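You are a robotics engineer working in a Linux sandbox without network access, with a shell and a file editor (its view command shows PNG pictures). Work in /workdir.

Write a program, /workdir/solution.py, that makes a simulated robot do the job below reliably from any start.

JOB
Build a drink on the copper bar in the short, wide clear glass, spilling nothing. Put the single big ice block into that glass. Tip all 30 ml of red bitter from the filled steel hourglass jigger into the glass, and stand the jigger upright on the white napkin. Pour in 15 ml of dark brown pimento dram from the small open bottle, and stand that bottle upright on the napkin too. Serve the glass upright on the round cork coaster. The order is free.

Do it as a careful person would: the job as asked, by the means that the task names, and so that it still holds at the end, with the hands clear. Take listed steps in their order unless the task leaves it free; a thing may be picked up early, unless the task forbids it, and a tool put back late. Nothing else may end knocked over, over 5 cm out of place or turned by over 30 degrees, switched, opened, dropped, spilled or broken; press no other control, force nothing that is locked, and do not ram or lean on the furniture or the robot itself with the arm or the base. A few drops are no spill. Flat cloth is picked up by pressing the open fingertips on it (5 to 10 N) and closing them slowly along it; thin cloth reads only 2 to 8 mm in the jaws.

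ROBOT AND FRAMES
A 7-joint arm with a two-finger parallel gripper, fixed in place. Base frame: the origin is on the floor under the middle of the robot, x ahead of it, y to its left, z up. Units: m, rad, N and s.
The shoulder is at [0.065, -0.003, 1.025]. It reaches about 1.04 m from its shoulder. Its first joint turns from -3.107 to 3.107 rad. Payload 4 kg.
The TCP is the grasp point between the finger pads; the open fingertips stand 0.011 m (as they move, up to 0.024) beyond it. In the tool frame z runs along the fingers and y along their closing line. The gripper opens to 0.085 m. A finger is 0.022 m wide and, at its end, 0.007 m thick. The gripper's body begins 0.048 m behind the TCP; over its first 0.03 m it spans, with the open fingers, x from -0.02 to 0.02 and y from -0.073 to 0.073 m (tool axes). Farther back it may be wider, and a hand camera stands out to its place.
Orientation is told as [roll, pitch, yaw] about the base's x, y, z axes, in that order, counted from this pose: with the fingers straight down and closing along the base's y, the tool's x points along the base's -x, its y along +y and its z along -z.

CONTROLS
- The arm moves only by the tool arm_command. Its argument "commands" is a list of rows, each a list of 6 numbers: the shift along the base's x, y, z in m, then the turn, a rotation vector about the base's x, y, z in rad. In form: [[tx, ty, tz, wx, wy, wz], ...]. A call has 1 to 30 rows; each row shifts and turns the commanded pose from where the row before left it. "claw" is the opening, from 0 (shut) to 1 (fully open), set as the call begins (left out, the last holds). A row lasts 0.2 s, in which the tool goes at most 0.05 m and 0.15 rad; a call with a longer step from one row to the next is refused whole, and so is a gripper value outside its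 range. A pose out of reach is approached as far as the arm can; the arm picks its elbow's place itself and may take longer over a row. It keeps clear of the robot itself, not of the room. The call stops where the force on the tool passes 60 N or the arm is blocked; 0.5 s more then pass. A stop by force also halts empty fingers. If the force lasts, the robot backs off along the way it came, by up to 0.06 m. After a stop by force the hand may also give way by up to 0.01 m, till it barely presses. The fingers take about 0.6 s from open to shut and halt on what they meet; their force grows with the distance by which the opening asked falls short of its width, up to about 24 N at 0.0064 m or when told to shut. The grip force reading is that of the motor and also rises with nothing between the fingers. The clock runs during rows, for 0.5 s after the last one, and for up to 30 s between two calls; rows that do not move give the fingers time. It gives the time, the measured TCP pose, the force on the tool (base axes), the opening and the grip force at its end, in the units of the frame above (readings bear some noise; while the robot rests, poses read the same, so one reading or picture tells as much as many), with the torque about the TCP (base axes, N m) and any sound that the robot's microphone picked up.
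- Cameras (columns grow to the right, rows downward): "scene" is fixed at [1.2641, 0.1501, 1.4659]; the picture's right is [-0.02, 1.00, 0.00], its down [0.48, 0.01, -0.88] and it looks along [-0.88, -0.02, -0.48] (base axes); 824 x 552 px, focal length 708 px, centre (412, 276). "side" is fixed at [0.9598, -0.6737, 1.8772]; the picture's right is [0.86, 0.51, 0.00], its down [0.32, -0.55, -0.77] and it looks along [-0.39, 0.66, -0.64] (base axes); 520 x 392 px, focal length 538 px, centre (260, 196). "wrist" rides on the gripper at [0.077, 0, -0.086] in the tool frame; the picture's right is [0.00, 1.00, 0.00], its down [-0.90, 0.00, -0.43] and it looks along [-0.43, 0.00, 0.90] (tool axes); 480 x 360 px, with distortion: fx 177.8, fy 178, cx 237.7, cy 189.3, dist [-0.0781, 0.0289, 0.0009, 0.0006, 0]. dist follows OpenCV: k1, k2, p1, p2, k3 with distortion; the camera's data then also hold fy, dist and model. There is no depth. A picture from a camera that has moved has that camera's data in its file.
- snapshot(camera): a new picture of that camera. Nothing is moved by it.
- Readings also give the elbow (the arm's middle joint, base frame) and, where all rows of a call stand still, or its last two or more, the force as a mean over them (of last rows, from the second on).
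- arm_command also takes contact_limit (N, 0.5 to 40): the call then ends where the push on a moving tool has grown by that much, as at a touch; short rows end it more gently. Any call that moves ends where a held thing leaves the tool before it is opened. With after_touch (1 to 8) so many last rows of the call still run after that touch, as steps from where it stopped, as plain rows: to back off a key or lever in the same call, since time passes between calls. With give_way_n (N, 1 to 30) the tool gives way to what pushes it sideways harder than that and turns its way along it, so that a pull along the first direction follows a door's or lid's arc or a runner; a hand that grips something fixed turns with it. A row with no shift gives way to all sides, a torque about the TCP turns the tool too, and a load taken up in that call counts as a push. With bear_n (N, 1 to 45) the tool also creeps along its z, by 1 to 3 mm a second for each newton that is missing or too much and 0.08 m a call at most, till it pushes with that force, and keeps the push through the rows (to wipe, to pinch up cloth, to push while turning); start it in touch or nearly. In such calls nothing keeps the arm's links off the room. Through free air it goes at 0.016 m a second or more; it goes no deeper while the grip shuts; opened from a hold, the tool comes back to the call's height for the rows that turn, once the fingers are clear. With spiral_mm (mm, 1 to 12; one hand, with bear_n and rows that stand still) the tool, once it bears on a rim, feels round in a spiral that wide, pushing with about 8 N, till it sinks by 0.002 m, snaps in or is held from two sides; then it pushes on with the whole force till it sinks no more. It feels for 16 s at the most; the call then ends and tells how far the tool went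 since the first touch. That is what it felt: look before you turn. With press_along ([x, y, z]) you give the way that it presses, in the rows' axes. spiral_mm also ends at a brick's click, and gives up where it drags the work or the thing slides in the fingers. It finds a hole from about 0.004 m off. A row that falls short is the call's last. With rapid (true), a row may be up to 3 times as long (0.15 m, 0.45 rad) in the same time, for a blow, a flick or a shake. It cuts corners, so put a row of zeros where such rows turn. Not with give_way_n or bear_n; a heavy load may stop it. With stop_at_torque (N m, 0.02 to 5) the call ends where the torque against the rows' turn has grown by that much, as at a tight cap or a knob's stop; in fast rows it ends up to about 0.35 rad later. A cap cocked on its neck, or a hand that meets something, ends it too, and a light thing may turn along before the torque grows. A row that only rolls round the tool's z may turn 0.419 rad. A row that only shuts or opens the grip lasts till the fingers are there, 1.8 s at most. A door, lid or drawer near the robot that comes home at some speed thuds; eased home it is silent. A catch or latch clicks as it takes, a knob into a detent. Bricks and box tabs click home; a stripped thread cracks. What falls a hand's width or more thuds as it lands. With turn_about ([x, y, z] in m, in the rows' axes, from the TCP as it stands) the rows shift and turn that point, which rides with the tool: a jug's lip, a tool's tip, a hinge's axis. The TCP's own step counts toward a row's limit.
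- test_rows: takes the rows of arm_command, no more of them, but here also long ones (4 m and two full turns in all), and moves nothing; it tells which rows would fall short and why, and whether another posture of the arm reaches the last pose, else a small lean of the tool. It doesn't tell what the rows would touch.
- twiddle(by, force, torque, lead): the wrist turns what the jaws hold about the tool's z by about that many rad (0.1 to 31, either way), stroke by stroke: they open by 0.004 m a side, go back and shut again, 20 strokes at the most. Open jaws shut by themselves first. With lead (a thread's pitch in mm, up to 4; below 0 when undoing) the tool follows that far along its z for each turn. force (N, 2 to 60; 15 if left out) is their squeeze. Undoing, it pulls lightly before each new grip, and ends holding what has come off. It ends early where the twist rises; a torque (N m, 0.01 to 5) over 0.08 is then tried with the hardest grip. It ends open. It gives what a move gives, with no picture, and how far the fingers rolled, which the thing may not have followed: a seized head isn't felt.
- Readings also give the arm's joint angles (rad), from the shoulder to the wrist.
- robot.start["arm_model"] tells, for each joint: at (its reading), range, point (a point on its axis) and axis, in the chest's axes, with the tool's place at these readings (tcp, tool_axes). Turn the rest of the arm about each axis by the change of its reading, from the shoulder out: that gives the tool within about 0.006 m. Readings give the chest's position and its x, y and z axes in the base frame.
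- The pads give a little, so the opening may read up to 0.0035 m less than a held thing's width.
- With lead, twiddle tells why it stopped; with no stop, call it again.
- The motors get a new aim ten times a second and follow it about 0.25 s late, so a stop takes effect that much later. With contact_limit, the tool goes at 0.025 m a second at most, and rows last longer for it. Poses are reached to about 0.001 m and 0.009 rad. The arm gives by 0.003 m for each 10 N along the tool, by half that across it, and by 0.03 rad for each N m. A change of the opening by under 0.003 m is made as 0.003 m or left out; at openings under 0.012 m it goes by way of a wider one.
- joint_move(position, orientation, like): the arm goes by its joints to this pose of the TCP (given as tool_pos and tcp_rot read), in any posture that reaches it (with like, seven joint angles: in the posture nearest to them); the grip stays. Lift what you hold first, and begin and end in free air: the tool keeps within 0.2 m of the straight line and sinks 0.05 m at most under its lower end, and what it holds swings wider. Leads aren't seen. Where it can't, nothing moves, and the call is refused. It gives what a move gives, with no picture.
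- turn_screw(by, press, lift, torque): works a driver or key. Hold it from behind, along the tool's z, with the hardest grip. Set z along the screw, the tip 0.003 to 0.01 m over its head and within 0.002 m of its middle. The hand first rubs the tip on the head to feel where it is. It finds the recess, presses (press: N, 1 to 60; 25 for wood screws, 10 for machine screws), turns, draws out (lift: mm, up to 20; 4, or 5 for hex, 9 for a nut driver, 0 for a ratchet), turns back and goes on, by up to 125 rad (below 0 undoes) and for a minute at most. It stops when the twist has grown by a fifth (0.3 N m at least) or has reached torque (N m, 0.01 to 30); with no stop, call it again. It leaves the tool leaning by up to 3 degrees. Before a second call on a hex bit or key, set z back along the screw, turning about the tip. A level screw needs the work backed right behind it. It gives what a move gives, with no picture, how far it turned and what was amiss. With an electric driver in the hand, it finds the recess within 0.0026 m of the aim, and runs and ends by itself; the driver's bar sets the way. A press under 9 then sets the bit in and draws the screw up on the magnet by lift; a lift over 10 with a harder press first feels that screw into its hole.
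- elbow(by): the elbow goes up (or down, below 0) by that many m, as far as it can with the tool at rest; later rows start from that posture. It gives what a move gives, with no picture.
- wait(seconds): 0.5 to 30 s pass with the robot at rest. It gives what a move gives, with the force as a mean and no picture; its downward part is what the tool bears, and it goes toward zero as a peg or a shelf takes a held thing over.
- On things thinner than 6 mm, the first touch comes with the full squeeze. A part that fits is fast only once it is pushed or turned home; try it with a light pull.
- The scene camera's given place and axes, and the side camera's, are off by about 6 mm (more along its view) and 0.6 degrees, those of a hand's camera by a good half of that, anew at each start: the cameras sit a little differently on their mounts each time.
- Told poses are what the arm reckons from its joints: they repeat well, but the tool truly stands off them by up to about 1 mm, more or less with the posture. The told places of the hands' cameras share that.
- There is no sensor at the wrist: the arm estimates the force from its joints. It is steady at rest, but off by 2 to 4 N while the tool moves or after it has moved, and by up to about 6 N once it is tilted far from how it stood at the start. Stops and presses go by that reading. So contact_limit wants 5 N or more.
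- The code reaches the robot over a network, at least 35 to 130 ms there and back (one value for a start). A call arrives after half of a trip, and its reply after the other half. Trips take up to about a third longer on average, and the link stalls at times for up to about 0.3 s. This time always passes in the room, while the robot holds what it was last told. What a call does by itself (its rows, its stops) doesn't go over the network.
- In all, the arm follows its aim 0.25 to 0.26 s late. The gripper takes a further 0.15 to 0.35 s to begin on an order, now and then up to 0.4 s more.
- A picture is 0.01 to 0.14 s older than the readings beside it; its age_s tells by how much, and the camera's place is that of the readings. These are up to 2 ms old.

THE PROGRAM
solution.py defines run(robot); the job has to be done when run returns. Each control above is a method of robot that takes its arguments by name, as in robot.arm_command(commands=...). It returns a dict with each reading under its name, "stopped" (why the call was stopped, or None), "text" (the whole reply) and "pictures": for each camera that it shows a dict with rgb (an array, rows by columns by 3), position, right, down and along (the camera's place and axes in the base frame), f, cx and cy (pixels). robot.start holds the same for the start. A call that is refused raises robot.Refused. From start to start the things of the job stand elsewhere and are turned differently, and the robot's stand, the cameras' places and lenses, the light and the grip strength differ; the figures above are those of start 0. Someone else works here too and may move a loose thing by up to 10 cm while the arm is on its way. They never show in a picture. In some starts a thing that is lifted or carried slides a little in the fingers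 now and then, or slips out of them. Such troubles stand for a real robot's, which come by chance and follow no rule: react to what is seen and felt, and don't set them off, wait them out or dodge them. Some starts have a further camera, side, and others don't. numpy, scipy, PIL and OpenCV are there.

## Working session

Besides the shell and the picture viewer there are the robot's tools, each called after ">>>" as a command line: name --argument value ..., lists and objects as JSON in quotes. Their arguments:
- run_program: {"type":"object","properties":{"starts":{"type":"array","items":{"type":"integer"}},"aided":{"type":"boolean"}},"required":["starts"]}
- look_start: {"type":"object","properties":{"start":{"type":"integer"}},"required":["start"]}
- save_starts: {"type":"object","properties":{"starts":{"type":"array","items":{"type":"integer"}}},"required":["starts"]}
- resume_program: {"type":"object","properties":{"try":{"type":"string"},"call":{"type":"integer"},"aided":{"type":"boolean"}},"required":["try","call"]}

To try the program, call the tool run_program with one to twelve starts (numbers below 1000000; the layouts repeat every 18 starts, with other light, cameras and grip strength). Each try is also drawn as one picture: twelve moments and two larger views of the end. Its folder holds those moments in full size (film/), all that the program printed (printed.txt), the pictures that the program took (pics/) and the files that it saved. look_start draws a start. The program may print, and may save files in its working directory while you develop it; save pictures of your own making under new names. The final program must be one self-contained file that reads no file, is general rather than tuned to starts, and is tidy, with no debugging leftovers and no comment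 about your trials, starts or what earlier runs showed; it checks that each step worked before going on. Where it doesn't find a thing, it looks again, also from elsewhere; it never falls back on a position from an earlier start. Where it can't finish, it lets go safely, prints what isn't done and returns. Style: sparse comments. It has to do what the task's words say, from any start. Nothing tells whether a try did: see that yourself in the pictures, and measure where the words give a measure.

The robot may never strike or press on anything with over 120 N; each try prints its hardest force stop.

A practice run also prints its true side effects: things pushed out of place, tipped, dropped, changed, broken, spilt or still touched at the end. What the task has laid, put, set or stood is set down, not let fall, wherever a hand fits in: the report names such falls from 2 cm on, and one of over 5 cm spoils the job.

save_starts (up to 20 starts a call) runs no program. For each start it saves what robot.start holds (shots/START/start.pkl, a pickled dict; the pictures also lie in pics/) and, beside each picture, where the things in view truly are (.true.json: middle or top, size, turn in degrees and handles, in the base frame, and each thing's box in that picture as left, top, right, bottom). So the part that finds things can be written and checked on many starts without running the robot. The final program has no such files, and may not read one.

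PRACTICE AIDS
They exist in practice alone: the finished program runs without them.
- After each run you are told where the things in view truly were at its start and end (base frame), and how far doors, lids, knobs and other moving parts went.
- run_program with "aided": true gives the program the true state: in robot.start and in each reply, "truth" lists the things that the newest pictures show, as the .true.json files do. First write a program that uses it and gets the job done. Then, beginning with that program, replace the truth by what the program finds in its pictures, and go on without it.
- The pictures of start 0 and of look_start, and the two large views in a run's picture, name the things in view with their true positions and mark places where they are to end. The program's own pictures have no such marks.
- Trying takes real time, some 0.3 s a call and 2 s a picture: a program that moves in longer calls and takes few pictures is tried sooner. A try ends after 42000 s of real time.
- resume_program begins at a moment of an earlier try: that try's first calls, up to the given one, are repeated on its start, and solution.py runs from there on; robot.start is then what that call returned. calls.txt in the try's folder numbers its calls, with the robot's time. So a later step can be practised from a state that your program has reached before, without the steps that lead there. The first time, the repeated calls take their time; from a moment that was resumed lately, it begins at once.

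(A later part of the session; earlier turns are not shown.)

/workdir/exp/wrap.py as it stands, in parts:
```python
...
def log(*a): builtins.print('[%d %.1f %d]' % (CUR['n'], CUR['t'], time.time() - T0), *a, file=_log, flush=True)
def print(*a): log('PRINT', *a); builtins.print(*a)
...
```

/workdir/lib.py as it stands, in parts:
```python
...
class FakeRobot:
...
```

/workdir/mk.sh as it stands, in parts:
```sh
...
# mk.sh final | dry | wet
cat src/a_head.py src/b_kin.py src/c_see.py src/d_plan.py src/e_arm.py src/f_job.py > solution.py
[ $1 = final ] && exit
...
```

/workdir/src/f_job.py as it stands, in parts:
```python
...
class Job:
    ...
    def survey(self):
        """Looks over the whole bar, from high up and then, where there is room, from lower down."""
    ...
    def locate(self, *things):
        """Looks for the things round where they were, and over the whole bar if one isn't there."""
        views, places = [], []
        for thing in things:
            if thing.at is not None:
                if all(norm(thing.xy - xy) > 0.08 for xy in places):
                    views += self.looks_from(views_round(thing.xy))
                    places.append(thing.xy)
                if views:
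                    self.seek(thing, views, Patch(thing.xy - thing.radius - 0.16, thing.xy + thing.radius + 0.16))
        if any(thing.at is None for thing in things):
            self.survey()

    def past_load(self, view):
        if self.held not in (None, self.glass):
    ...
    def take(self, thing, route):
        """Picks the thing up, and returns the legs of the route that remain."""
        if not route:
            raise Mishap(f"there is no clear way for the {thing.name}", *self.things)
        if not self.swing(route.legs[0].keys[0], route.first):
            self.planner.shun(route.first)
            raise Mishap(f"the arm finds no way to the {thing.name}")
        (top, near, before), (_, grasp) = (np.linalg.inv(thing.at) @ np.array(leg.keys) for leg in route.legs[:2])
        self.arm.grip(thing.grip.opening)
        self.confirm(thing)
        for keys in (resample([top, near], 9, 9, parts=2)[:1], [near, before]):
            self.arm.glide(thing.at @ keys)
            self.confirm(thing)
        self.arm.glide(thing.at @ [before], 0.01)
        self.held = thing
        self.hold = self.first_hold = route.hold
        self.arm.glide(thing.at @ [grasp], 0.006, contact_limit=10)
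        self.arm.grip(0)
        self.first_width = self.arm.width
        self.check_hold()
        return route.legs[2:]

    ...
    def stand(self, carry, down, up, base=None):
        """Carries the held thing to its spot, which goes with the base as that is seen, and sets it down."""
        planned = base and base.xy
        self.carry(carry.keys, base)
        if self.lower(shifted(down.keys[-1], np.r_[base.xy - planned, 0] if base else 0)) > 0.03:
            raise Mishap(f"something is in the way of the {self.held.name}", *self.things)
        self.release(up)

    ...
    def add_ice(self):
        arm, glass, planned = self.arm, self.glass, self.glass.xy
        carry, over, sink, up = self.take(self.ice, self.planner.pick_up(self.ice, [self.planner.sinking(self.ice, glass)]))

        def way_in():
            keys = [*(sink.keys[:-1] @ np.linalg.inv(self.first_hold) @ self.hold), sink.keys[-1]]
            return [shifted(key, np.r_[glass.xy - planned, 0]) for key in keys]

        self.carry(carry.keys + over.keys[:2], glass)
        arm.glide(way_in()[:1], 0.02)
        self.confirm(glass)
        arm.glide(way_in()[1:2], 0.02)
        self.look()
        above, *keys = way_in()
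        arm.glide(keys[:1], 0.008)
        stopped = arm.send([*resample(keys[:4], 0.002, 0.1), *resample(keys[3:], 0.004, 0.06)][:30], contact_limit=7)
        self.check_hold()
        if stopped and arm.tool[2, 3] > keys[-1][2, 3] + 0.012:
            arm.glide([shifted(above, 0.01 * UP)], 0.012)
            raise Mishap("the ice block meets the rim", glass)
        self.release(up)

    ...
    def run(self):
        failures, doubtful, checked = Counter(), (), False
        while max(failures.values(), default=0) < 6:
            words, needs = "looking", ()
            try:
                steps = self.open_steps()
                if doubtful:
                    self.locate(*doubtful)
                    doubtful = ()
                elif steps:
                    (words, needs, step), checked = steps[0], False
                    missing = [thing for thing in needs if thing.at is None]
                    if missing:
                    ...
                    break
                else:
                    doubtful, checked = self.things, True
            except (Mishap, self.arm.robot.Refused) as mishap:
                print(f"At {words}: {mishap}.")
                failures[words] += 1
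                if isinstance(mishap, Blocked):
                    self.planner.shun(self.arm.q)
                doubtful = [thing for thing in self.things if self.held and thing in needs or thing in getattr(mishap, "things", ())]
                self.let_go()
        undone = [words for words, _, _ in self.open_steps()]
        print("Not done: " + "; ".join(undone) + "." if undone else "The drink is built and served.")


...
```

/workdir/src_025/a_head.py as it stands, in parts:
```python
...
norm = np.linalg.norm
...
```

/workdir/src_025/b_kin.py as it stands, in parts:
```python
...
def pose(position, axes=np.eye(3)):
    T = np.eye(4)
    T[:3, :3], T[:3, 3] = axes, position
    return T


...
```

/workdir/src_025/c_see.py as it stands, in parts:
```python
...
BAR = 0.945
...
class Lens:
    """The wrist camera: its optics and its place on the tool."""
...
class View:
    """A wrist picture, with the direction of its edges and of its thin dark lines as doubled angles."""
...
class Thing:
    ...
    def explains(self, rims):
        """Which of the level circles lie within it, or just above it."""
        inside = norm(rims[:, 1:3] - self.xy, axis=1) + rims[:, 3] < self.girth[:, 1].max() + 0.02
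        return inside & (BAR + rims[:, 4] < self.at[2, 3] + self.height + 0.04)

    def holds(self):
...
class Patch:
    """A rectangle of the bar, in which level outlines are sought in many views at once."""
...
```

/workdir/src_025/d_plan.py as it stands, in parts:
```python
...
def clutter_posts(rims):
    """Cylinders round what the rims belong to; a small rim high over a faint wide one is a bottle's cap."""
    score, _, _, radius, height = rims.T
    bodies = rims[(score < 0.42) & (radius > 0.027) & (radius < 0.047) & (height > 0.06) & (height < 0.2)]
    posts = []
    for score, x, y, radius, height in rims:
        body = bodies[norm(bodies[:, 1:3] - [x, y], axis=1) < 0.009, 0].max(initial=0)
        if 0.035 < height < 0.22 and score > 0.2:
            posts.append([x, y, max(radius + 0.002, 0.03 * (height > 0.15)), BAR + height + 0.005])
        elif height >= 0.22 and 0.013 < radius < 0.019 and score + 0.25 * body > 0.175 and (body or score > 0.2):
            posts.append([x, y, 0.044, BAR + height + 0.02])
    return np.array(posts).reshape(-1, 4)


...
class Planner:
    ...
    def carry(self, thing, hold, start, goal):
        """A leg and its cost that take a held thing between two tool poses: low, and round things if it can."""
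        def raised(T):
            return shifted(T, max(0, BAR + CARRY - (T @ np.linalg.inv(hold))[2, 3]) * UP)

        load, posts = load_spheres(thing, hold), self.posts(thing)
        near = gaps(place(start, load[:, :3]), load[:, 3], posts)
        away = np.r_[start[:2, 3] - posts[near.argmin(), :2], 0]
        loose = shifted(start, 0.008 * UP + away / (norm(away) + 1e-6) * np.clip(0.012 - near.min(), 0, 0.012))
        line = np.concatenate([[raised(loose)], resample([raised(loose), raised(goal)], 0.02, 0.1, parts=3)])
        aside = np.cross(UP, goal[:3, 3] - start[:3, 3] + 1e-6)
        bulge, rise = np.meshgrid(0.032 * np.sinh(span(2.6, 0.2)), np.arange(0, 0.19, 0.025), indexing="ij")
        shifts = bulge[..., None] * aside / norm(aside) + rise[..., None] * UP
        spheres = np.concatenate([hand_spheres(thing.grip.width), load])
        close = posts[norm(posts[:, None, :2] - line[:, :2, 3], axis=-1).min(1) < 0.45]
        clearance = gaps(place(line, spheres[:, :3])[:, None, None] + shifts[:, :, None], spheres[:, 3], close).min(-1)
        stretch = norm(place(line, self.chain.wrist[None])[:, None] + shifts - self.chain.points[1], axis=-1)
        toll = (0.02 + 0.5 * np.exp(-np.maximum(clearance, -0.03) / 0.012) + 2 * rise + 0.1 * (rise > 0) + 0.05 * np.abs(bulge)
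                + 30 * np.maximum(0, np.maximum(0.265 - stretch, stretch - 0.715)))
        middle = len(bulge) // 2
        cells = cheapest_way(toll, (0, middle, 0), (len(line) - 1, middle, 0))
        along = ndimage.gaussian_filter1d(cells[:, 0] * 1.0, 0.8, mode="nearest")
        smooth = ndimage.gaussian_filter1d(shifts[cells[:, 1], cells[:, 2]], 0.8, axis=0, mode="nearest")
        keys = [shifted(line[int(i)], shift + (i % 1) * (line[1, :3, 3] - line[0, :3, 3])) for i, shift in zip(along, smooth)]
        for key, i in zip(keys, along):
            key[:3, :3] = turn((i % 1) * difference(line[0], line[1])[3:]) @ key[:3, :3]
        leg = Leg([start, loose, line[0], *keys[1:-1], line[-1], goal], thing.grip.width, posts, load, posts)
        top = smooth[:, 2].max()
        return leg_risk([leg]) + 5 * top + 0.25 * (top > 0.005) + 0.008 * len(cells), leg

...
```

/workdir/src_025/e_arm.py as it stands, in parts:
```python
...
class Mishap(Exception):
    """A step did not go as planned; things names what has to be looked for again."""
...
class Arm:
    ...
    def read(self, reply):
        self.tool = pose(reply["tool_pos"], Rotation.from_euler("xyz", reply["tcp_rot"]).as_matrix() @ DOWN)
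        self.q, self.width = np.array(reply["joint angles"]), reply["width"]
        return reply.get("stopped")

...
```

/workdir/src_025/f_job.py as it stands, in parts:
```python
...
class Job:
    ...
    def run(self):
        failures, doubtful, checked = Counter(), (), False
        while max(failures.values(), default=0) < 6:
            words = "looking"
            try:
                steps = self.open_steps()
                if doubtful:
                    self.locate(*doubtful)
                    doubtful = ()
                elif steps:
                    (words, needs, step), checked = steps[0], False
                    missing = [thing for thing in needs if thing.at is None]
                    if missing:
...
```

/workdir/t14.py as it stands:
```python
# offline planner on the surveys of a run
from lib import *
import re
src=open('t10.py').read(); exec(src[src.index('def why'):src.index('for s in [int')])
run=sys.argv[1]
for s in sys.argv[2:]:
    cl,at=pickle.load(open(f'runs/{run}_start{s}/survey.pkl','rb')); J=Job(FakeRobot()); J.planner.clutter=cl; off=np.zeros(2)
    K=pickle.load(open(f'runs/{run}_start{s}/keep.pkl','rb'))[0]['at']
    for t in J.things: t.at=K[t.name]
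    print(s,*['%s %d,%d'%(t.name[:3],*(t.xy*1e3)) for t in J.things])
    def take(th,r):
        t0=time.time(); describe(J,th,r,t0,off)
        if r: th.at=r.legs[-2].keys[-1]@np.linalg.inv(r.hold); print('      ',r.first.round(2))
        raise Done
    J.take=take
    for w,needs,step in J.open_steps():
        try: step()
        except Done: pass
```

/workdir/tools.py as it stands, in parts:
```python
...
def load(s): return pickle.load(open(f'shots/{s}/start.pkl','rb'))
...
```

```bash
cd /workdir && cat lib.py | head -60; sed -n 1,60p t10.py; python - <<'EOF'
import pickle, numpy as np
np.set_printoptions(precision=3,suppress=True,linewidth=200)
for r in ('026_start60','023_start6','025_start6'):
    try:
        cl,at=pickle.load(open(f'runs/{r}/survey.pkl','rb'))
    except Exception as e: print(e); continue
    print(r, at['bottle'][:2,3]); d=np.linalg.norm(cl[:,:2]-at['bottle'][:2,3],axis=1); print(np.c_[cl-[0,0,0,.945],d][np.argsort(d)][:10])
EOF
```

```text
from dev import *
DRY=True
for f in ('a_head','b_kin','c_see','d_plan','e_arm','f_job'): exec(compile(open(f'/workdir/src/{f}.py').read(),f,'exec'))
NAMES={'rocks glass':'glass','jigger':'jigger','pimento dram bottle':'bottle','ice block':'ice','coaster':'coaster','folded napkin':'napkin'}
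class FakeRobot:
    Refused=KeyError
    def __init__(s,n=0): s.start=load(n)
def things(J=None):
    J=J or Job(FakeRobot()); return {k:getattr(J,v) for k,v in NAMES.items()}
def load_views(s,run='018'):
    W=[p for p in data(s,run) if p['cam']=='wrist' and p['read']]; lens=Lens(W[0],toolpose(W[0]['read']))
    V=[View(lens,p['rgb'],toolpose(p['read']),p['read']['width']) for p in W]
    for v,p in zip(V,W): v.tag=p['tag']; v.truth=p['truth']
    return lens,V,W[-1]['truth']
from lib import *
out=pickle.load(open('rims.pkl','rb'))
def why(l,off):
    path=np.concatenate([l.keys[:1],resample(l.keys,.015,.1)]); o=[]
    for nm,S,P in (('H',hand_spheres(round(l.opening,3)),l.posts),('L',l.load,l.load_posts)):
        if S is None: continue
        g=gaps(place(path,S[:,:3]),S[:,3],P); i,j=np.unravel_index(g.argmin(),g.shape); o.append((g.min(),'%s%d@%d%%(%d,%d)'%(nm,g.min()*1e3,100*i/len(path),*((P[j,:2]-off)*1e3))))
    return min(o)[1] if min(o)[0]<.016 else '-'
def describe(J,th,r,t0,off):
    if r is None: print('  ',th.name,'NONE',round(time.time()-t0,1)); return
    g=r.legs[1].keys[-1]; az=lambda T:round(np.degrees(np.arctan2(T[1,0]+T[1,2],T[0,0]+T[0,2])))
    print('  ',th.name[:6],'%.2f'%r.cost,'p',round(np.degrees(np.arccos(min(1,-g[2,2])))),'az',az(g),*[why(l,off) for l in r.legs],
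      'h',[round(float(max((k@np.linalg.inv(r.hold))[2,3] for k in l.keys)-BAR),3) for l in r.legs[2:] if l.load is not None and len(l.keys)>5 and not l.curve],[(round(np.degrees(l.curve.args[2])),round(np.degrees(l.curve.args[3]))) for l in r.legs if l.curve],'end',az(r.legs[-2].keys[-1]),round(time.time()-T00[0],1)); T00[0]=time.time()
T00=[time.time()]
class Done(Exception): pass
for s in [int(a) for a in sys.argv[1:]] or out:
    a,b,tr=out[s]; J=Job(FakeRobot()); TH=things(J)
    for n,t in TH.items():
        t.at=pose(np.r_[tr[n]['centre'][:2],BAR],turn(rad(tr[n]['yaw'])*UP) if t.square else np.eye(3)); b=b[~t.explains(b)]
    J.planner.clutter=clutter_posts(b); off=np.array(tr['mixing tin']['centre'][:2])-[.378,.046]
    print(s,*['%s %d,%d'%(t.name[:3],*((t.xy-off)*1e3)) for t in J.things])
    def take(th,*stages):
        t0=time.time(); r=J.planner.pick_up(th,stages); describe(J,th,r,t0,off)
        if r: th.at=r.legs[-2].keys[-1]@np.linalg.inv(r.hold)
        raise Done
    J.take=take
    for w,needs,step in J.open_steps():
        try: step()
        except Done: pass
026_start60 [ 0.532 -0.124]
[[ 0.55  -0.097  0.066  0.065  0.033]
 [ 0.698 -0.21   0.087  0.071  0.187]
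 [ 0.427  0.048  0.042  0.071  0.201]
 [ 0.427  0.048  0.042  0.131  0.201]
 [ 0.392 -0.3    0.02   0.143  0.224]
 [ 0.405 -0.357  0.028  0.131  0.265]
 [ 0.365 -0.375  0.014  0.137  0.301]
 [ 0.365 -0.387  0.03   0.167  0.311]
 [ 0.557 -0.435  0.026  0.077  0.312]
 [ 0.537 -0.447  0.04   0.173  0.323]]
023_start6 [ 0.532 -0.125]
[[ 0.698 -0.208  0.087  0.071  0.185]
 [ 0.427  0.048  0.042  0.131  0.201]
 [ 0.427  0.048  0.042  0.065  0.201]
 [ 0.392 -0.3    0.022  0.143  0.224]
 [ 0.405 -0.36   0.028  0.125  0.267]
 [ 0.367 -0.375  0.014  0.137  0.3  ]
 [ 0.365 -0.392  0.03   0.161  0.316]
 [ 0.54  -0.447  0.032  0.125  0.323]
 [ 0.54  -0.45   0.044  0.32   0.326]
 [ 0.54  -0.45   0.04   0.167  0.326]]
025_start6 [ 0.532 -0.125]
[[ 0.7   -0.208  0.087  0.071  0.187]
 [ 0.427  0.048  0.042  0.131  0.202]
 [ 0.427  0.048  0.042  0.065  0.202]
 [ 0.392 -0.3    0.022  0.143  0.224]
 [ 0.405 -0.36   0.028  0.125  0.267]
 [ 0.367 -0.375  0.014  0.137  0.299]
 [ 0.365 -0.392  0.03   0.161  0.316]
 [ 0.54  -0.447  0.032  0.125  0.323]
 [ 0.54  -0.45   0.044  0.32   0.325]
 [ 0.54  -0.45   0.04   0.167  0.325]]
```

View /workdir/runs/026_start60/film.png

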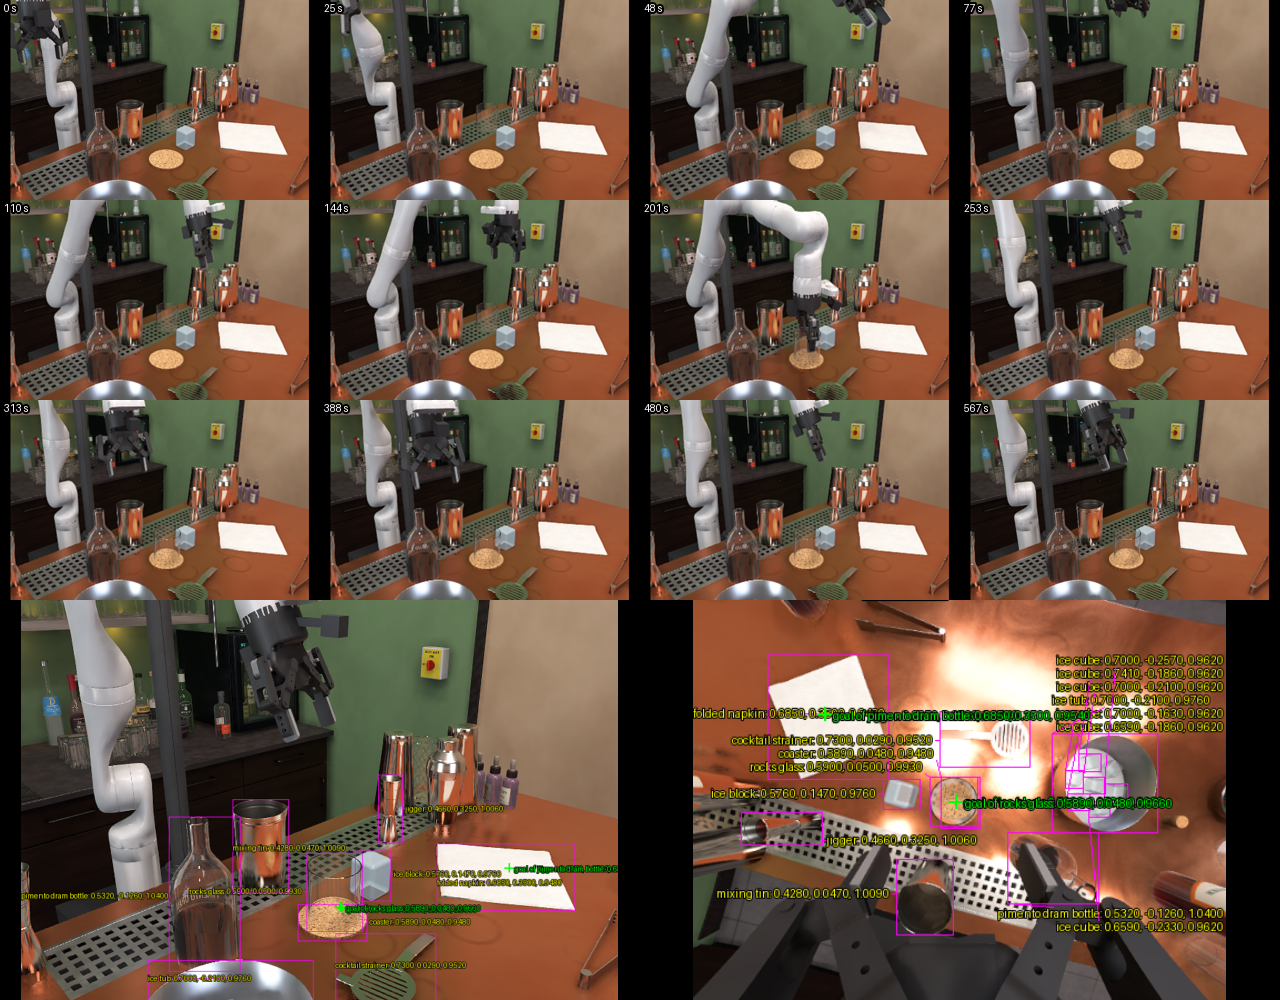

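```bash
cd /workdir && cat dev.py | head -50; ls runs/026_start60/pics | head -8; ls runs/026_start60/pics | wc -l; cat runs/026_start60/pics/$(ls runs/026_start60/pics | grep json | grep -v true | sed -n 5p); head -5 runs/026_start60/calls.txt; df -h . | tail -1; python - <<'EOF'
import pickle, numpy as np
cl=pickle.load(open('clutter.pkl','rb')); print(type(cl)); 
print(cl if not isinstance(cl,dict) else list(cl.items())[:3])
EOF
```

```text
import pickle,numpy as np,cv2,time,sys
from tools import *
np.set_printoptions(precision=4,suppress=True,linewidth=200)
DS=[18,20,22,23,25,27,29,30,31,32,34,35]
def data(s,run='018'): return pickle.load(open(f'runs/{run}_start{s}/out.pkl','rb'))
def wrist(s): return [p for p in data(s) if p['cam']=='wrist']
def handmask(W):
    G=np.array([cv2.cvtColor(p['rgb'],cv2.COLOR_RGB2GRAY) for p in W]).astype(np.float32)
    return G
def warp(p,img,xs,ys,z,interp=cv2.INTER_LINEAR):
    X,Y=np.meshgrid(xs,ys,indexing='ij'); P=np.stack([X,Y,np.full_like(X,z)],-1)
    d=(P-p['position'])@p['along']; uv=proj(p,P).astype(np.float32)
    r2=((P-p['position'])**2).sum(-1)/d**2-1
    uv[(d<0.02)|(r2>4)]=-100
    return cv2.remap(img,uv[...,0],uv[...,1],interp,borderValue=0),uv
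from scipy.spatial.transform import Rotation
from scipy import ndimage, optimize
norm=np.linalg.norm; Z=0.945
def toolpose(r):
    T=np.eye(4); T[:3,:3]=Rotation.from_euler('xyz',r['tcp_rot']).as_matrix()@np.diag([-1.,1,-1]); T[:3,3]=r['tool_pos']; return T
def rays(p):
    h,w=p['rgb'].shape[:2]; uv=np.stack(np.meshgrid(np.arange(w),np.arange(h)),-1).astype(np.float32)
    K=np.array([[p['f'],0,p['cx']],[0,p.get('fy',p['f']),p['cy']],[0,0,1]])
    xy=cv2.undistortPointsIter(uv.reshape(-1,1,2),K,np.array(p.get('dist',[0]*5),float),None,None,(3,30,1e-6)).reshape(h,w,2)
    return np.dstack([xy,np.ones((h,w))])
def hand(p):
    T=toolpose(p['read']); C=np.array([p['right'],p['down'],p['along']]).T
    d=rays(p)@(T[:3,:3].T@C).T; o=T[:3,:3].T@(p['position']-T[:3,3]); m=np.zeros(d.shape[:2],bool); w=p['read']['width']/2
    for x in (0.016,0,-0.014):
        t=(x-o[0])/np.minimum(d[...,0],-1e-6); y=np.abs(o[1]+t*d[...,1]); z=o[2]+t*d[...,2]
        m|=(z<0.016)&(y>w-0.005-np.maximum(0,-0.022-z)*0.8)&(y<w+0.014+np.maximum(0,-0.012-z)*1.0)|(z<-0.045)&(y<0.09)
    m[:3]=1
    return m
000_scene.json
000_scene.png
000_side.json
000_side.png
000_wrist.json
000_wrist.png
004_wrist.json
004_wrist.png
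338
{"position": [0.3155, 0.2549, 1.4518], "right": [0.705, -0.7093, 0.0011], "down": [-0.7086, -0.7043, -0.0442], "along": [0.0321, 0.0304, -0.9991], "f": 177.8, "cx": 237.7, "cy": 189.3, "fy": 178.0, "dist": [-0.0781, 0.0289, 0.0009, 0.0006, 0], "model": "radial", "age_s": 0.017}1 8.3 s joint_move
2 9.1 s arm_command
3 9.2 s snapshot
4 10.8 s joint_move
5 11.7 s arm_command
/dev/vda        252G  7.0G   75G   9% /
<class 'list'>
[('red bitter bottle cap', array([ 0.49 , -0.45 ,  1.235]), [0.032, 0.032, 0.019], [1.226, 1.245], 102.0), ('bar torch', array([ 0.315, -0.441,  1.025]), [0.112, 0.064, 0.16], [0.945, 1.105], 90.0), ('wide jigger', array([ 0.356, -0.361,  1.005]), [0.055, 0.054, 0.12], [0.945, 1.065], 90.0), ('tall jigger', array([ 0.342, -0.303,  1.013]), [0.043, 0.042, 0.136], [0.945, 1.081], 90.0), ('ice cube', array([ 0.609, -0.234,  0.962]), [0.027, 0.027, 0.027], [0.949, 0.976], -153.0), ('ice cube', array([ 0.609, -0.187,  0.962]), [0.027, 0.027, 0.027], [0.949, 0.976], 158.0), ('ice cube', array([ 0.65 , -0.163,  0.962]), [0.027, 0.027, 0.027], [0.949, 0.976], 87.0), ('cocktail strainer', array([0.68 , 0.029, 0.952]), [0.177, 0.106, 0.015], [0.945, 0.96], 102.0), ('mixing tin', array([0.378, 0.046, 1.009]), [0.082, 0.08, 0.128], [0.945, 1.073], 90.0), ('medium shaker tin', array([0.325, 0.456, 1.03 ]), [0.088, 0.086, 0.17], [0.945, 1.115], 90.0), ('shaker lid', array([0.434, 0.477, 1.082]), [0.082, 0.082, 0.077], [1.043, 1.121], 90.0), ('cobbler shaker', array([0.435, 0.477, 0.998]), [0.077, 0.075, 0.106], [0.945, 1.051], 90.0), ('cut mixing glass', array([0.325, 0.553, 1.013]), [0.074, 0.072, 0.135], [0.945, 1.08], 90.0), ('large shaker tin', array([0.403, 0.579, 1.034]), [0.092, 0.09, 0.178], [0.945, 1.123], 90.0), ('dropper cap', array([0.415, 0.64 ,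 1.005]), [0.022, 0.022, 0.097], [0.956, 1.053], 90.0), ('salt tube cap', array([0.365, 0.646, 1.026]), [0.029, 0.029, 0.02], [1.016, 1.036], 90.0), ('salt tube', array([0.365, 0.646, 0.989]), [0.024, 0.024, 0.088], [0.945, 1.033], 90.0)]
```

```bash
cd /workdir && cat > s1.py <<'EOF'
# replay surveys from the saved pictures; store rims
from lib import *
import json,glob,os,re
def pic(path):
    d=json.load(open(path+'.json')); d['rgb']=cv2.imread(path+'.png')[...,::-1].copy(); return d
def campose(d): return pose(d['position'],Rotation.from_matrix(np.array([d['right'],d['down'],d['along']]).T).as_matrix())
J0=Job(FakeRobot()); M0=J0.arm.lens.mount
def survey_views(folder):
    calls=[l.split() for l in open(folder+'/calls.txt')]
    m=re.search(r'\[(\d+) [^\]]*\] survey',open(folder+'/log.txt').read()); last=int(m.group(1))
    P=[pic(p[:-4]) for p in sorted(glob.glob(folder+'/pics/*_wrist.png'))]
    idx=[int(os.path.basename(p)[:3]) for p in sorted(glob.glob(folder+'/pics/*_wrist.png'))]
    n=sum(c[-1]=='snapshot' and int(c[0])<=last for c in calls)
    return P,idx,n,last
if __name__=='__main__':
  for folder in sys.argv[1:]:
    out='rimsets/'+os.path.basename(folder)+'.pkl'
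    if os.path.exists(out) or not os.path.exists(folder+'/survey.pkl'): continue
    P,idx,n,last=survey_views(folder)
    print(folder,idx[:5],idx[30:42],n,last); 
EOF
mkdir -p rimsets; python s1.py runs/026_start60 runs/022_start0; sed -n 100,116p runs/026_start60/calls.txt; ls -d runs/02[1-6]_* | wc -l
```

```text
runs/026_start60 [0, 4, 7, 11, 14] [107, 111, 114, 118, 122, 125, 128, 133, 135, 137, 143, 150] 36 108
runs/022_start0 [0, 8, 11, 15, 18] [115, 119, 122, 125, 130, 133, 136, 141, 143, 145, 151, 158] 38 115
100 143.8 s joint_move
101 144.6 s arm_command
102 144.7 s snapshot
103 146.3 s joint_move
104 147.1 s arm_command
105 147.2 s snapshot
106 149.1 s joint_move
107 149.9 s arm_command
108 150.0 s snapshot
109 179.7 s joint_move
110 180.6 s arm_command
111 181.8 s arm_command
112 181.9 s snapshot
113 183.4 s arm_command
114 183.5 s snapshot
115 185.2 s arm_command
116 185.3 s snapshot
70
```

```bash
cd /workdir && python - <<'EOF'
s=open('s1.py').read()
s=s[:s.index("    print(folder,idx[:5]")]+'''    P=P[1:n+1]; J=Job(FakeRobot()); lens=J.arm.lens=Lens(P[0],campose(P[0])@np.linalg.inv(M0))
    V=[View(lens,p['rgb'],campose(p)@np.linalg.inv(M0),0.085) for p in P]
    high=[v for v in V if v.tool[2,3]>BAR+.33]; low=[v for v in V if v.tool[2,3]<=BAR+.33]; it=iter([high,low]); J.looks_from=lambda poses: list(next(it))
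    got=[]; old=Patch.rims
    def rims(self,views): r=old(self,views); got.append(r); return r
    Patch.rims=rims; J.survey(); Patch.rims=old
    pickle.dump((got,{t.name:t.at for t in J.things},len(high),len(low)),open(out,'wb')); print(folder,len(high),len(low),len(J.planner.clutter),flush=True)
'''
open('s1.py','w').write(s)
EOF
L=($(ls -d runs/02[1-6]_*)); (OMP_NUM_THREADS=1 python s1.py ${L[@]:0:35} > /tmp/s1a.txt 2>&1 &) ; OMP_NUM_THREADS=1 timeout 570 python s1.py ${L[@]:35} > /tmp/s1b.txt 2>&1; tail -3 /tmp/s1a.txt /tmp/s1b.txt; ls rimsets | wc -l
```

```text
42tail: option used in invalid context -- 3
```

```bash
cd /workdir && L=($(ls -d runs/02[1-6]_*)); OMP_NUM_THREADS=1 timeout 560 python s1.py ${L[@]:35} >> /tmp/s1b.txt 2>&1; ls rimsets | wc -l; pgrep -f s1.py; python - <<'EOF'
import pickle,numpy as np
np.set_printoptions(precision=3,suppress=True,linewidth=200)
got,at,h,l=pickle.load(open('rimsets/026_start60.pkl','rb')); r=got[1]; print(h,l,len(r)); print(r[r[:,0]>.16])
EOF
```

```text
70
23 13 475
[[ 0.686  0.698 -0.21   0.085  0.066]
 [ 0.603  0.427  0.045  0.04   0.126]
 [ 0.546  0.76  -0.515  0.055  0.03 ]
 [ 0.54   0.53  -0.127  0.032  0.066]
 [ 0.471  0.465  0.323  0.02   0.126]
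 [ 0.395  0.405 -0.357  0.026  0.126]
 [ 0.392  0.39  -0.302  0.02   0.138]
 [ 0.389  0.375  0.453  0.028  0.174]
 [ 0.384  0.68  -0.402  0.012  0.03 ]
 [ 0.382  0.575  0.148  0.026  0.06 ]
 [ 0.371  0.537 -0.45   0.03   0.12 ]
 [ 0.359  0.482  0.475  0.02   0.174]
 [ 0.35   0.412  0.643  0.016  0.096]
 [ 0.332  0.583  0.043  0.046  0.03 ]
 [ 0.324  0.532 -0.127  0.012  0.192]
 [ 0.322  0.365 -0.39   0.012  0.162]
 [ 0.312  0.453  0.578  0.03   0.18 ]
 [ 0.302  0.425  0.045  0.04   0.054]
 [ 0.295  0.482  0.475  0.036  0.132]
 [ 0.289  0.905  0.45   0.038  0.072]
 [ 0.288  0.445  0.195  0.038  0.084]
 [ 0.279  0.375  0.552  0.036  0.138]
 [ 0.275  0.73  -0.017  0.034  0.03 ]
 [ 0.265  0.45  -0.645  0.046  0.144]
 [ 0.25   0.43  -0.552  0.032  0.138]
 [ 0.249  0.365 -0.375  0.012  0.132]
 [ 0.237  0.537 -0.447  0.038  0.168]
 [ 0.223  0.365 -0.425  0.02   0.156]
 [ 0.22   0.542  0.645  0.014  0.078]
 [ 0.213  0.537 -0.452  0.016  0.3  ]
 [ 0.205  0.617  0.04   0.082  0.03 ]
 [ 0.202  0.542  0.63   0.02   0.03 ]
 [ 0.2    0.557 -0.435  0.024  0.072]
 [ 0.197  0.438 -0.078  0.061  0.03 ]
 [ 0.196  0.647 -0.547  0.014  0.264]
 [ 0.195  0.89   0.44   0.046  0.03 ]
 [ 0.194  0.672  0.335  0.094  0.03 ]
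 [ 0.192  0.432 -0.05   0.061  0.03 ]
 [ 0.191  0.435  0.168  0.061  0.03 ]
 [ 0.189  0.873  0.445  0.028  0.03 ]
 [ 0.185  0.435 -0.215  0.061  0.03 ]
 [ 0.184  0.688 -0.405  0.018  0.348]
 [ 0.183  0.545 -0.217  0.052  0.03 ]
 [ 0.182  0.9    0.6    0.016  0.246]
 [ 0.181  0.435  0.22   0.061  0.03 ]
 [ 0.181  0.353 -0.068  0.024  0.03 ]
 [ 0.179  0.89   0.59   0.05   0.03 ]
 [ 0.178  0.2   -0.057  0.026  0.09 ]
 [ 0.176  0.432 -0.16   0.061  0.03 ]
 [ 0.174  0.9    0.312  0.022  0.03 ]
 [ 0.174  0.348  0.383  0.024  0.03 ]
 [ 0.171  0.653 -0.555  0.042  0.09 ]
 [ 0.17   0.367  0.45   0.044  0.03 ]
 [ 0.169  0.362 -0.41   0.022  0.108]
 [ 0.169  0.568  0.188  0.076  0.03 ]
 [ 0.169  0.645 -0.555  0.034  0.186]
 [ 0.167  0.353 -0.087  0.024  0.03 ]
 [ 0.166  0.708 -0.432  0.026  0.27 ]
 [ 0.166  0.412  0.083  0.079  0.042]
 [ 0.166  0.432  0.282  0.064  0.03 ]
 [ 0.166  0.46  -0.245  0.036  0.03 ]
 [ 0.165  0.432  0.24   0.061  0.03 ]
 [ 0.165  0.435 -0.135  0.055  0.042]
 [ 0.165  0.55   0.155  0.058  0.036]
 [ 0.164  0.37   0.465  0.038  0.03 ]
 [ 0.163  0.722 -0.457  0.034  0.204]
 [ 0.161  0.2    0.055  0.028  0.09 ]
 [ 0.161  0.435  0.148  0.061  0.03 ]]
```

```bash
cd /workdir && cat > s2.py <<'EOF'
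from lib import *
import glob,os
J=Job(FakeRobot())
S={}
for f in sorted(glob.glob('rimsets/*.pkl')):
    got,at,h,l=pickle.load(open(f,'rb')); r=got[1]
    tin=r[(abs(r[:,3]-.04)<.004)&(abs(r[:,4]-.126)<.01)&(abs(r[:,1]-.43)<.07)&(abs(r[:,2])<.07)][0]
    off=np.round((tin[1:3]-[.378,.046])/.05)*.05
    S[os.path.basename(f)[:-4]]=(r,at,off,got[0])
def unexplained(r,at):
    for t in J.things:
        t.at=at[t.name]
        if t.at is not None: r=r[~t.explains(r)]
    return r
if __name__=='__main__':
    C=[]
    for k,(r,at,off,_) in S.items():
        r=unexplained(r,at)
        for p in clutter_posts(r):
            sc=r[(norm(r[:,1:3]-p[:2],axis=1)<1e-6)&(abs(BAR+r[:,4]+.012-p[3])<.01),0].max()
            C.append((k,*(p[:2]-off),p[2],p[3]-BAR,sc))
    A=np.array([c[1:] for c in C]); used=np.zeros(len(A),bool); groups=[]
    for i in np.argsort(-A[:,4]):
        if used[i]: continue
        m=~used&(norm(A[:,:2]-A[i,:2],axis=1)<.014)&(abs(A[:,3]-A[i,3])<.025); used|=m; groups.append(np.where(m)[0])
    for g in sorted(groups,key=lambda g:-len(g)):
        print('%3d'%len({C[i][0] for i in g}),'xy %.3f %.3f r %.3f(%.3f) h %.3f'%(*np.median(A[g,:3],0),A[g,2].max(),np.median(A[g,3])),'score %.2f..%.2f'%(A[g,4].min(),A[g,4].max()),[C[i][0][1:].replace('_start','/') for i in g] if len(g)<4 else '')
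EOF
python s2.py
```

```text
 70 xy 0.647 -0.208 r 0.087(0.087) h 0.071 score 0.63..0.72 
 70 xy 0.378 0.048 r 0.042(0.042) h 0.131 score 0.55..0.67 
 70 xy 0.325 0.455 r 0.030(0.030) h 0.179 score 0.36..0.53 
 70 xy 0.403 0.580 r 0.032(0.032) h 0.185 score 0.26..0.50 
 70 xy 0.355 -0.360 r 0.030(0.030) h 0.125 score 0.33..0.45 
 70 xy 0.340 -0.300 r 0.022(0.024) h 0.143 score 0.30..0.43 
 70 xy 0.435 0.477 r 0.030(0.030) h 0.179 score 0.34..0.43 
 70 xy 0.362 0.645 r 0.018(0.020) h 0.101 score 0.28..0.43 
 70 xy 0.325 0.552 r 0.036(0.038) h 0.143 score 0.26..0.42 
 70 xy 0.488 -0.447 r 0.034(0.036) h 0.125 score 0.29..0.40 
 70 xy 0.435 0.478 r 0.038(0.040) h 0.137 score 0.27..0.36 
 70 xy 0.853 0.450 r 0.042(0.046) h 0.077 score 0.24..0.32 
 70 xy 0.315 -0.390 r 0.030(0.030) h 0.167 score 0.27..0.32 
 70 xy 0.315 -0.375 r 0.014(0.014) h 0.137 score 0.23..0.30 
 70 xy 0.492 0.646 r 0.016(0.018) h 0.077 score 0.21..0.27 
 70 xy 0.490 -0.450 r 0.044(0.044) h 0.320 score 0.12..0.24 
 68 xy 0.380 -0.550 r 0.034(0.036) h 0.143 score 0.21..0.34 
 63 xy 0.847 0.450 r 0.044(0.044) h 0.290 score 0.12..0.15 
 56 xy 0.849 0.600 r 0.044(0.044) h 0.266 score 0.14..0.23 
 51 xy 0.400 -0.647 r 0.048(0.050) h 0.143 score 0.20..0.33 
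 52 xy 0.847 0.448 r 0.044(0.044) h 0.356 score 0.10..0.18 
 50 xy 0.490 -0.450 r 0.040(0.042) h 0.167 score 0.20..0.27 
 47 xy 0.315 -0.425 r 0.030(0.030) h 0.161 score 0.20..0.23 
 39 xy 0.600 -0.547 r 0.044(0.044) h 0.284 score 0.13..0.22 
 26 xy 0.378 0.045 r 0.042(0.044) h 0.062 score 0.22..0.32 
 23 xy 0.508 -0.440 r 0.026(0.030) h 0.071 score 0.20..0.26 
  6 xy 0.435 0.477 r 0.041(0.042) h 0.104 score 0.24..0.28 
  4 xy 0.452 0.645 r 0.015(0.016) h 0.080 score 0.20..0.21 
  4 xy 0.450 0.465 r 0.017(0.018) h 0.137 score 0.20..0.21 
  4 xy 0.690 -0.455 r 0.034(0.034) h 0.209 score 0.20..0.21 
  2 xy 0.844 0.595 r 0.045(0.046) h 0.101 score 0.20..0.21 ['21/11', '23/11']
  2 xy 0.450 0.467 r 0.024(0.026) h 0.104 score 0.21..0.21 ['24/43', '26/61']
  2 xy 0.404 -0.635 r 0.045(0.046) h 0.149 score 0.21..0.21 ['21/7', '26/61']
  1 xy 0.512 -0.427 r 0.018(0.018) h 0.077 score 0.22..0.22 ['21/9']
  1 xy 0.318 -0.395 r 0.024(0.024) h 0.125 score 0.21..0.21 ['23/26']
  1 xy 0.388 0.028 r 0.060(0.060) h 0.041 score 0.21..0.21 ['21/10']
  1 xy 0.392 0.158 r 0.057(0.057) h 0.047 score 0.21..0.21 ['22/0']
  1 xy 0.507 -0.105 r 0.069(0.069) h 0.041 score 0.20..0.20 ['24/46']
  1 xy 0.388 -0.045 r 0.057(0.057) h 0.047 score 0.20..0.20 ['26/57']
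  1 xy 0.495 -0.452 r 0.040(0.040) h 0.071 score 0.20..0.20 ['21/8']
```

```bash
cd /workdir && python - <<'EOF'
def edit(p,*pairs):
    s=open(p).read()
    for a,b in pairs:
        assert s.count(a)==1,(a,s.count(a)); s=s.replace(a,b)
    open(p,'w').write(s)
edit('src/d_plan.py',("if 0.035 < height < 0.22 and score > 0.2:","if 0.035 < height < 0.22 and score > (0.2 if radius < 0.051 else 0.3):"))
edit('src/c_see.py',('''        """Which of the level circles lie within it, or just above it."""
        inside = norm(rims[:, 1:3] - self.xy, axis=1) + rims[:, 3] < self.girth[:, 1].max() + 0.02
        return inside & (BAR + rims[:, 4] < self.at[2, 3] + self.height + 0.04)
''','''        """Which of the level circles lie within it or just above it, or cut through it as no other thing could."""
        apart, radius = norm(rims[:, 1:3] - self.xy, axis=1), rims[:, 3]
        inside = (apart + radius < self.girth[:, 1].max() + 0.02) & (BAR + rims[:, 4] < self.at[2, 3] + self.height + 0.04)
        return inside | (apart < radius + self.radius - 0.02)
'''))
edit('src/f_job.py',('''            raise Mishap(f"there is no clear way for the {thing.name}", *self.things)
''','''            self.survey()
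            raise Mishap(f"there is no clear way for the {thing.name}")
'''),('''            words, needs = "looking", ()
''','''            words = "looking"
'''),('''[thing for thing in self.things if self.held and thing in needs or thing in getattr(mishap, "things", ())]''',
'''self.things if self.held else getattr(mishap, "things", ())'''),
('''raise Mishap(f"something is in the way of the {self.held.name}", *self.things)''','''raise Mishap(f"something is in the way of the {self.held.name}")'''),
('''raise Mishap("the ice block meets the rim", glass)''','''raise Mishap("the ice block meets the rim")'''))
EOF
python s2.py | tail -22; python t14.py 026 70 62 63 | cut -c1-170
```

```text
 70 xy 0.492 0.646 r 0.016(0.018) h 0.077 score 0.21..0.27 
 70 xy 0.490 -0.450 r 0.044(0.044) h 0.320 score 0.12..0.24 
 68 xy 0.380 -0.550 r 0.034(0.036) h 0.143 score 0.21..0.34 
 63 xy 0.847 0.450 r 0.044(0.044) h 0.290 score 0.12..0.15 
 56 xy 0.849 0.600 r 0.044(0.044) h 0.266 score 0.14..0.23 
 51 xy 0.400 -0.647 r 0.048(0.050) h 0.143 score 0.20..0.33 
 52 xy 0.847 0.448 r 0.044(0.044) h 0.356 score 0.10..0.18 
 50 xy 0.490 -0.450 r 0.040(0.042) h 0.167 score 0.20..0.27 
 47 xy 0.315 -0.425 r 0.030(0.030) h 0.161 score 0.20..0.23 
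 39 xy 0.600 -0.547 r 0.044(0.044) h 0.284 score 0.13..0.22 
 26 xy 0.378 0.045 r 0.042(0.044) h 0.062 score 0.22..0.32 
 23 xy 0.508 -0.440 r 0.026(0.030) h 0.071 score 0.20..0.26 
  6 xy 0.435 0.477 r 0.041(0.042) h 0.104 score 0.24..0.28 
  4 xy 0.452 0.645 r 0.015(0.016) h 0.080 score 0.20..0.21 
  4 xy 0.450 0.465 r 0.017(0.018) h 0.137 score 0.20..0.21 
  4 xy 0.690 -0.455 r 0.034(0.034) h 0.209 score 0.20..0.21 
  2 xy 0.844 0.595 r 0.045(0.046) h 0.101 score 0.20..0.21 ['21/11', '23/11']
  2 xy 0.450 0.467 r 0.024(0.026) h 0.104 score 0.21..0.21 ['24/43', '26/61']
  2 xy 0.404 -0.635 r 0.045(0.046) h 0.149 score 0.21..0.21 ['21/7', '26/61']
  1 xy 0.512 -0.427 r 0.018(0.018) h 0.077 score 0.22..0.22 ['21/9']
  1 xy 0.318 -0.395 r 0.024(0.024) h 0.125 score 0.21..0.21 ['23/26']
  1 xy 0.495 -0.452 r 0.040(0.040) h 0.071 score 0.20..0.20 ['21/8']
70 coa 620,6 nap 743,320 gla 521,161 bot 591,-171 jig 449,219 ice 611,114
   glass 1.55 p 0 az 97 - - L14@31%(611,114) - - h [0.117] [] end 90 5.8
       [ 0.41  0.46  0.16  0.82 -0.07  1.86  1.4 ]
   bottle 1.61 p 77 az 7 H13@88%(591,-171) - - - L10@20%(620,6) - H13@0%(800,315) h [0.061, 0.069] [(73, -42)] end 30 6.2
       [-0.02  0.08  0.85  2.07 -1.73  1.    2.09]
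   jigger 2.53 p 56 az -22 H13@75%(449,219) - L9@96%(611,114) H4@10%(620,6) L9@0%(611,114) - H13@0%(694,280) h [0.042, 0.05] [(-119, 45)] end 0 9.9
       [ 0.96  0.12 -0.27  1.73  1.02  1.46 -1.82]
   ice bl 0.74 p 0 az -84 - - - L11@61%(620,6) - - h [0.042] [] end -89 4.8
       [ 0.14  0.34 -0.1   1.02  0.04  1.4  -1.69]
62 coa 583,-34 nap 673,390 gla 470,162 bot 535,-162 jig 467,316 ice 620,173
   glass 0.64 p 0 az 28 - - - - - h [0.042] [] end 30 5.1
       [ 0.37  0.32 -0.01  1.03  0.    1.79  0.12]
   bottle 2.34 p 77 az 15 H13@88%(535,-162) - - - - - H13@0%(712,378) h [0.061, 0.156] [(76, -42)] end 90 6.5
       [-0.26  0.07  0.79  2.08 -1.55  1.27  2.09]
   jigger 1.71 p 56 az 9 H13@75%(467,316) - - H11@12%(583,-34) - - H13@15%(594,350) h [0.042, 0.05] [(-79, 0)] end 30 10.3
       [ 0.57  0.01 -0.57  1.84  1.04  0.94 -1.48]
   ice bl 0.74 p 0 az -100 - - - L11@61%(583,-34) - - h [0.042] [] end -94 5.3
       [ 0.3   0.4   0.    0.93 -0.    1.43 -2.04]
63 coa 578,-130 nap 681,338 gla 524,131 bot 553,-337 jig 440,186 ice 562,36
   glass 0.77 p 0 az -62 - - - - - h [0.042] [] end -60 6.2
       [ 0.21  0.45 -0.13  0.84  0.06  1.85 -1.39]
   bottle 2.26 p 77 az -15 H13@88%(553,-337) - - - - - H13@0%(739,337) h [0.061, 0.149] [(65, -42)] end 60 9.3
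       [-0.06  0.14  1.02  2.05 -1.88  0.86  2.1 ]
   jigger 1.97 p 56 az 114 H13@75%(440,186) - - H11@12%(578,-130) - - H13@0%(680,249) h [0.042, 0.05] [(61, 0)] end 60 11.4
       [-0.54  0.56 -0.71  1.22 -0.59  1.76  1.81]
   ice bl 0.73 p 0 az -119 - - - L11@61%(578,-130) - - h [0.042] [] end -104 4.6
       [ 0.09  0.52  0.04  0.72 -0.02  1.91 -2.14]
```

```bash
cd /workdir && cp src/d_plan.py /tmp/d_plan_keep.py && sed -i 's/+ 2 \* rise + 0.1 \* (rise > 0) +/+ 2 * rise + 0.35 * (rise > 0) +/' src/d_plan.py && python t14.py 026 70 62 63 | grep -v "^       \[" | cut -c1-170
```

```text
70 coa 620,6 nap 743,320 gla 521,161 bot 591,-171 jig 449,219 ice 611,114
   glass 1.29 p 0 az -61 - - L7@60%(611,114) - - h [0.042] [] end -60 6.7
   bottle 1.61 p 77 az 7 H13@88%(591,-171) - - - L10@20%(620,6) - H13@0%(800,315) h [0.061, 0.069] [(73, -42)] end 30 6.7
   jigger 2.53 p 56 az -22 H13@75%(449,219) - L9@96%(611,114) H4@10%(620,6) L9@0%(611,114) - H13@0%(694,280) h [0.042, 0.05] [(-119, 45)] end 0 10.9
   ice bl 0.74 p 0 az -84 - - - L11@61%(620,6) - - h [0.042] [] end -89 5.5
62 coa 583,-34 nap 673,390 gla 470,162 bot 535,-162 jig 467,316 ice 620,173
   glass 0.64 p 0 az 28 - - - - - h [0.042] [] end 30 5.6
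   bottle 2.72 p 77 az 8 H13@88%(535,-162) - - - L7@17%(697,-207) - H13@0%(712,378) h [0.061, 0.123] [(61, -42)] end 90 7.5
   jigger 1.71 p 56 az 9 H13@75%(467,316) - - H11@12%(583,-34) - - H13@15%(594,350) h [0.042, 0.05] [(-79, 0)] end 30 11.9
   ice bl 0.74 p 0 az -100 - - - L11@61%(583,-34) - - h [0.042] [] end -94 6.0
63 coa 578,-130 nap 681,338 gla 524,131 bot 553,-337 jig 440,186 ice 562,36
   glass 0.77 p 0 az -62 - - - - - h [0.042] [] end -60 6.7
   bottle 2.72 p 70 az -15 H15@87%(553,-337) - - - H3@62%(427,-52) - H15@0%(652,367) h [0.061, 0.069] [(58, -42)] end 90 27.0
   jigger 1.98 p 56 az 114 H13@75%(440,186) - - H11@12%(578,-130) - - H13@0%(680,249) h [0.042, 0.05] [(61, 0)] end 60 11.4
   ice bl 0.73 p 0 az -119 - - - L11@61%(578,-130) - - h [0.042] [] end -104 4.7
```

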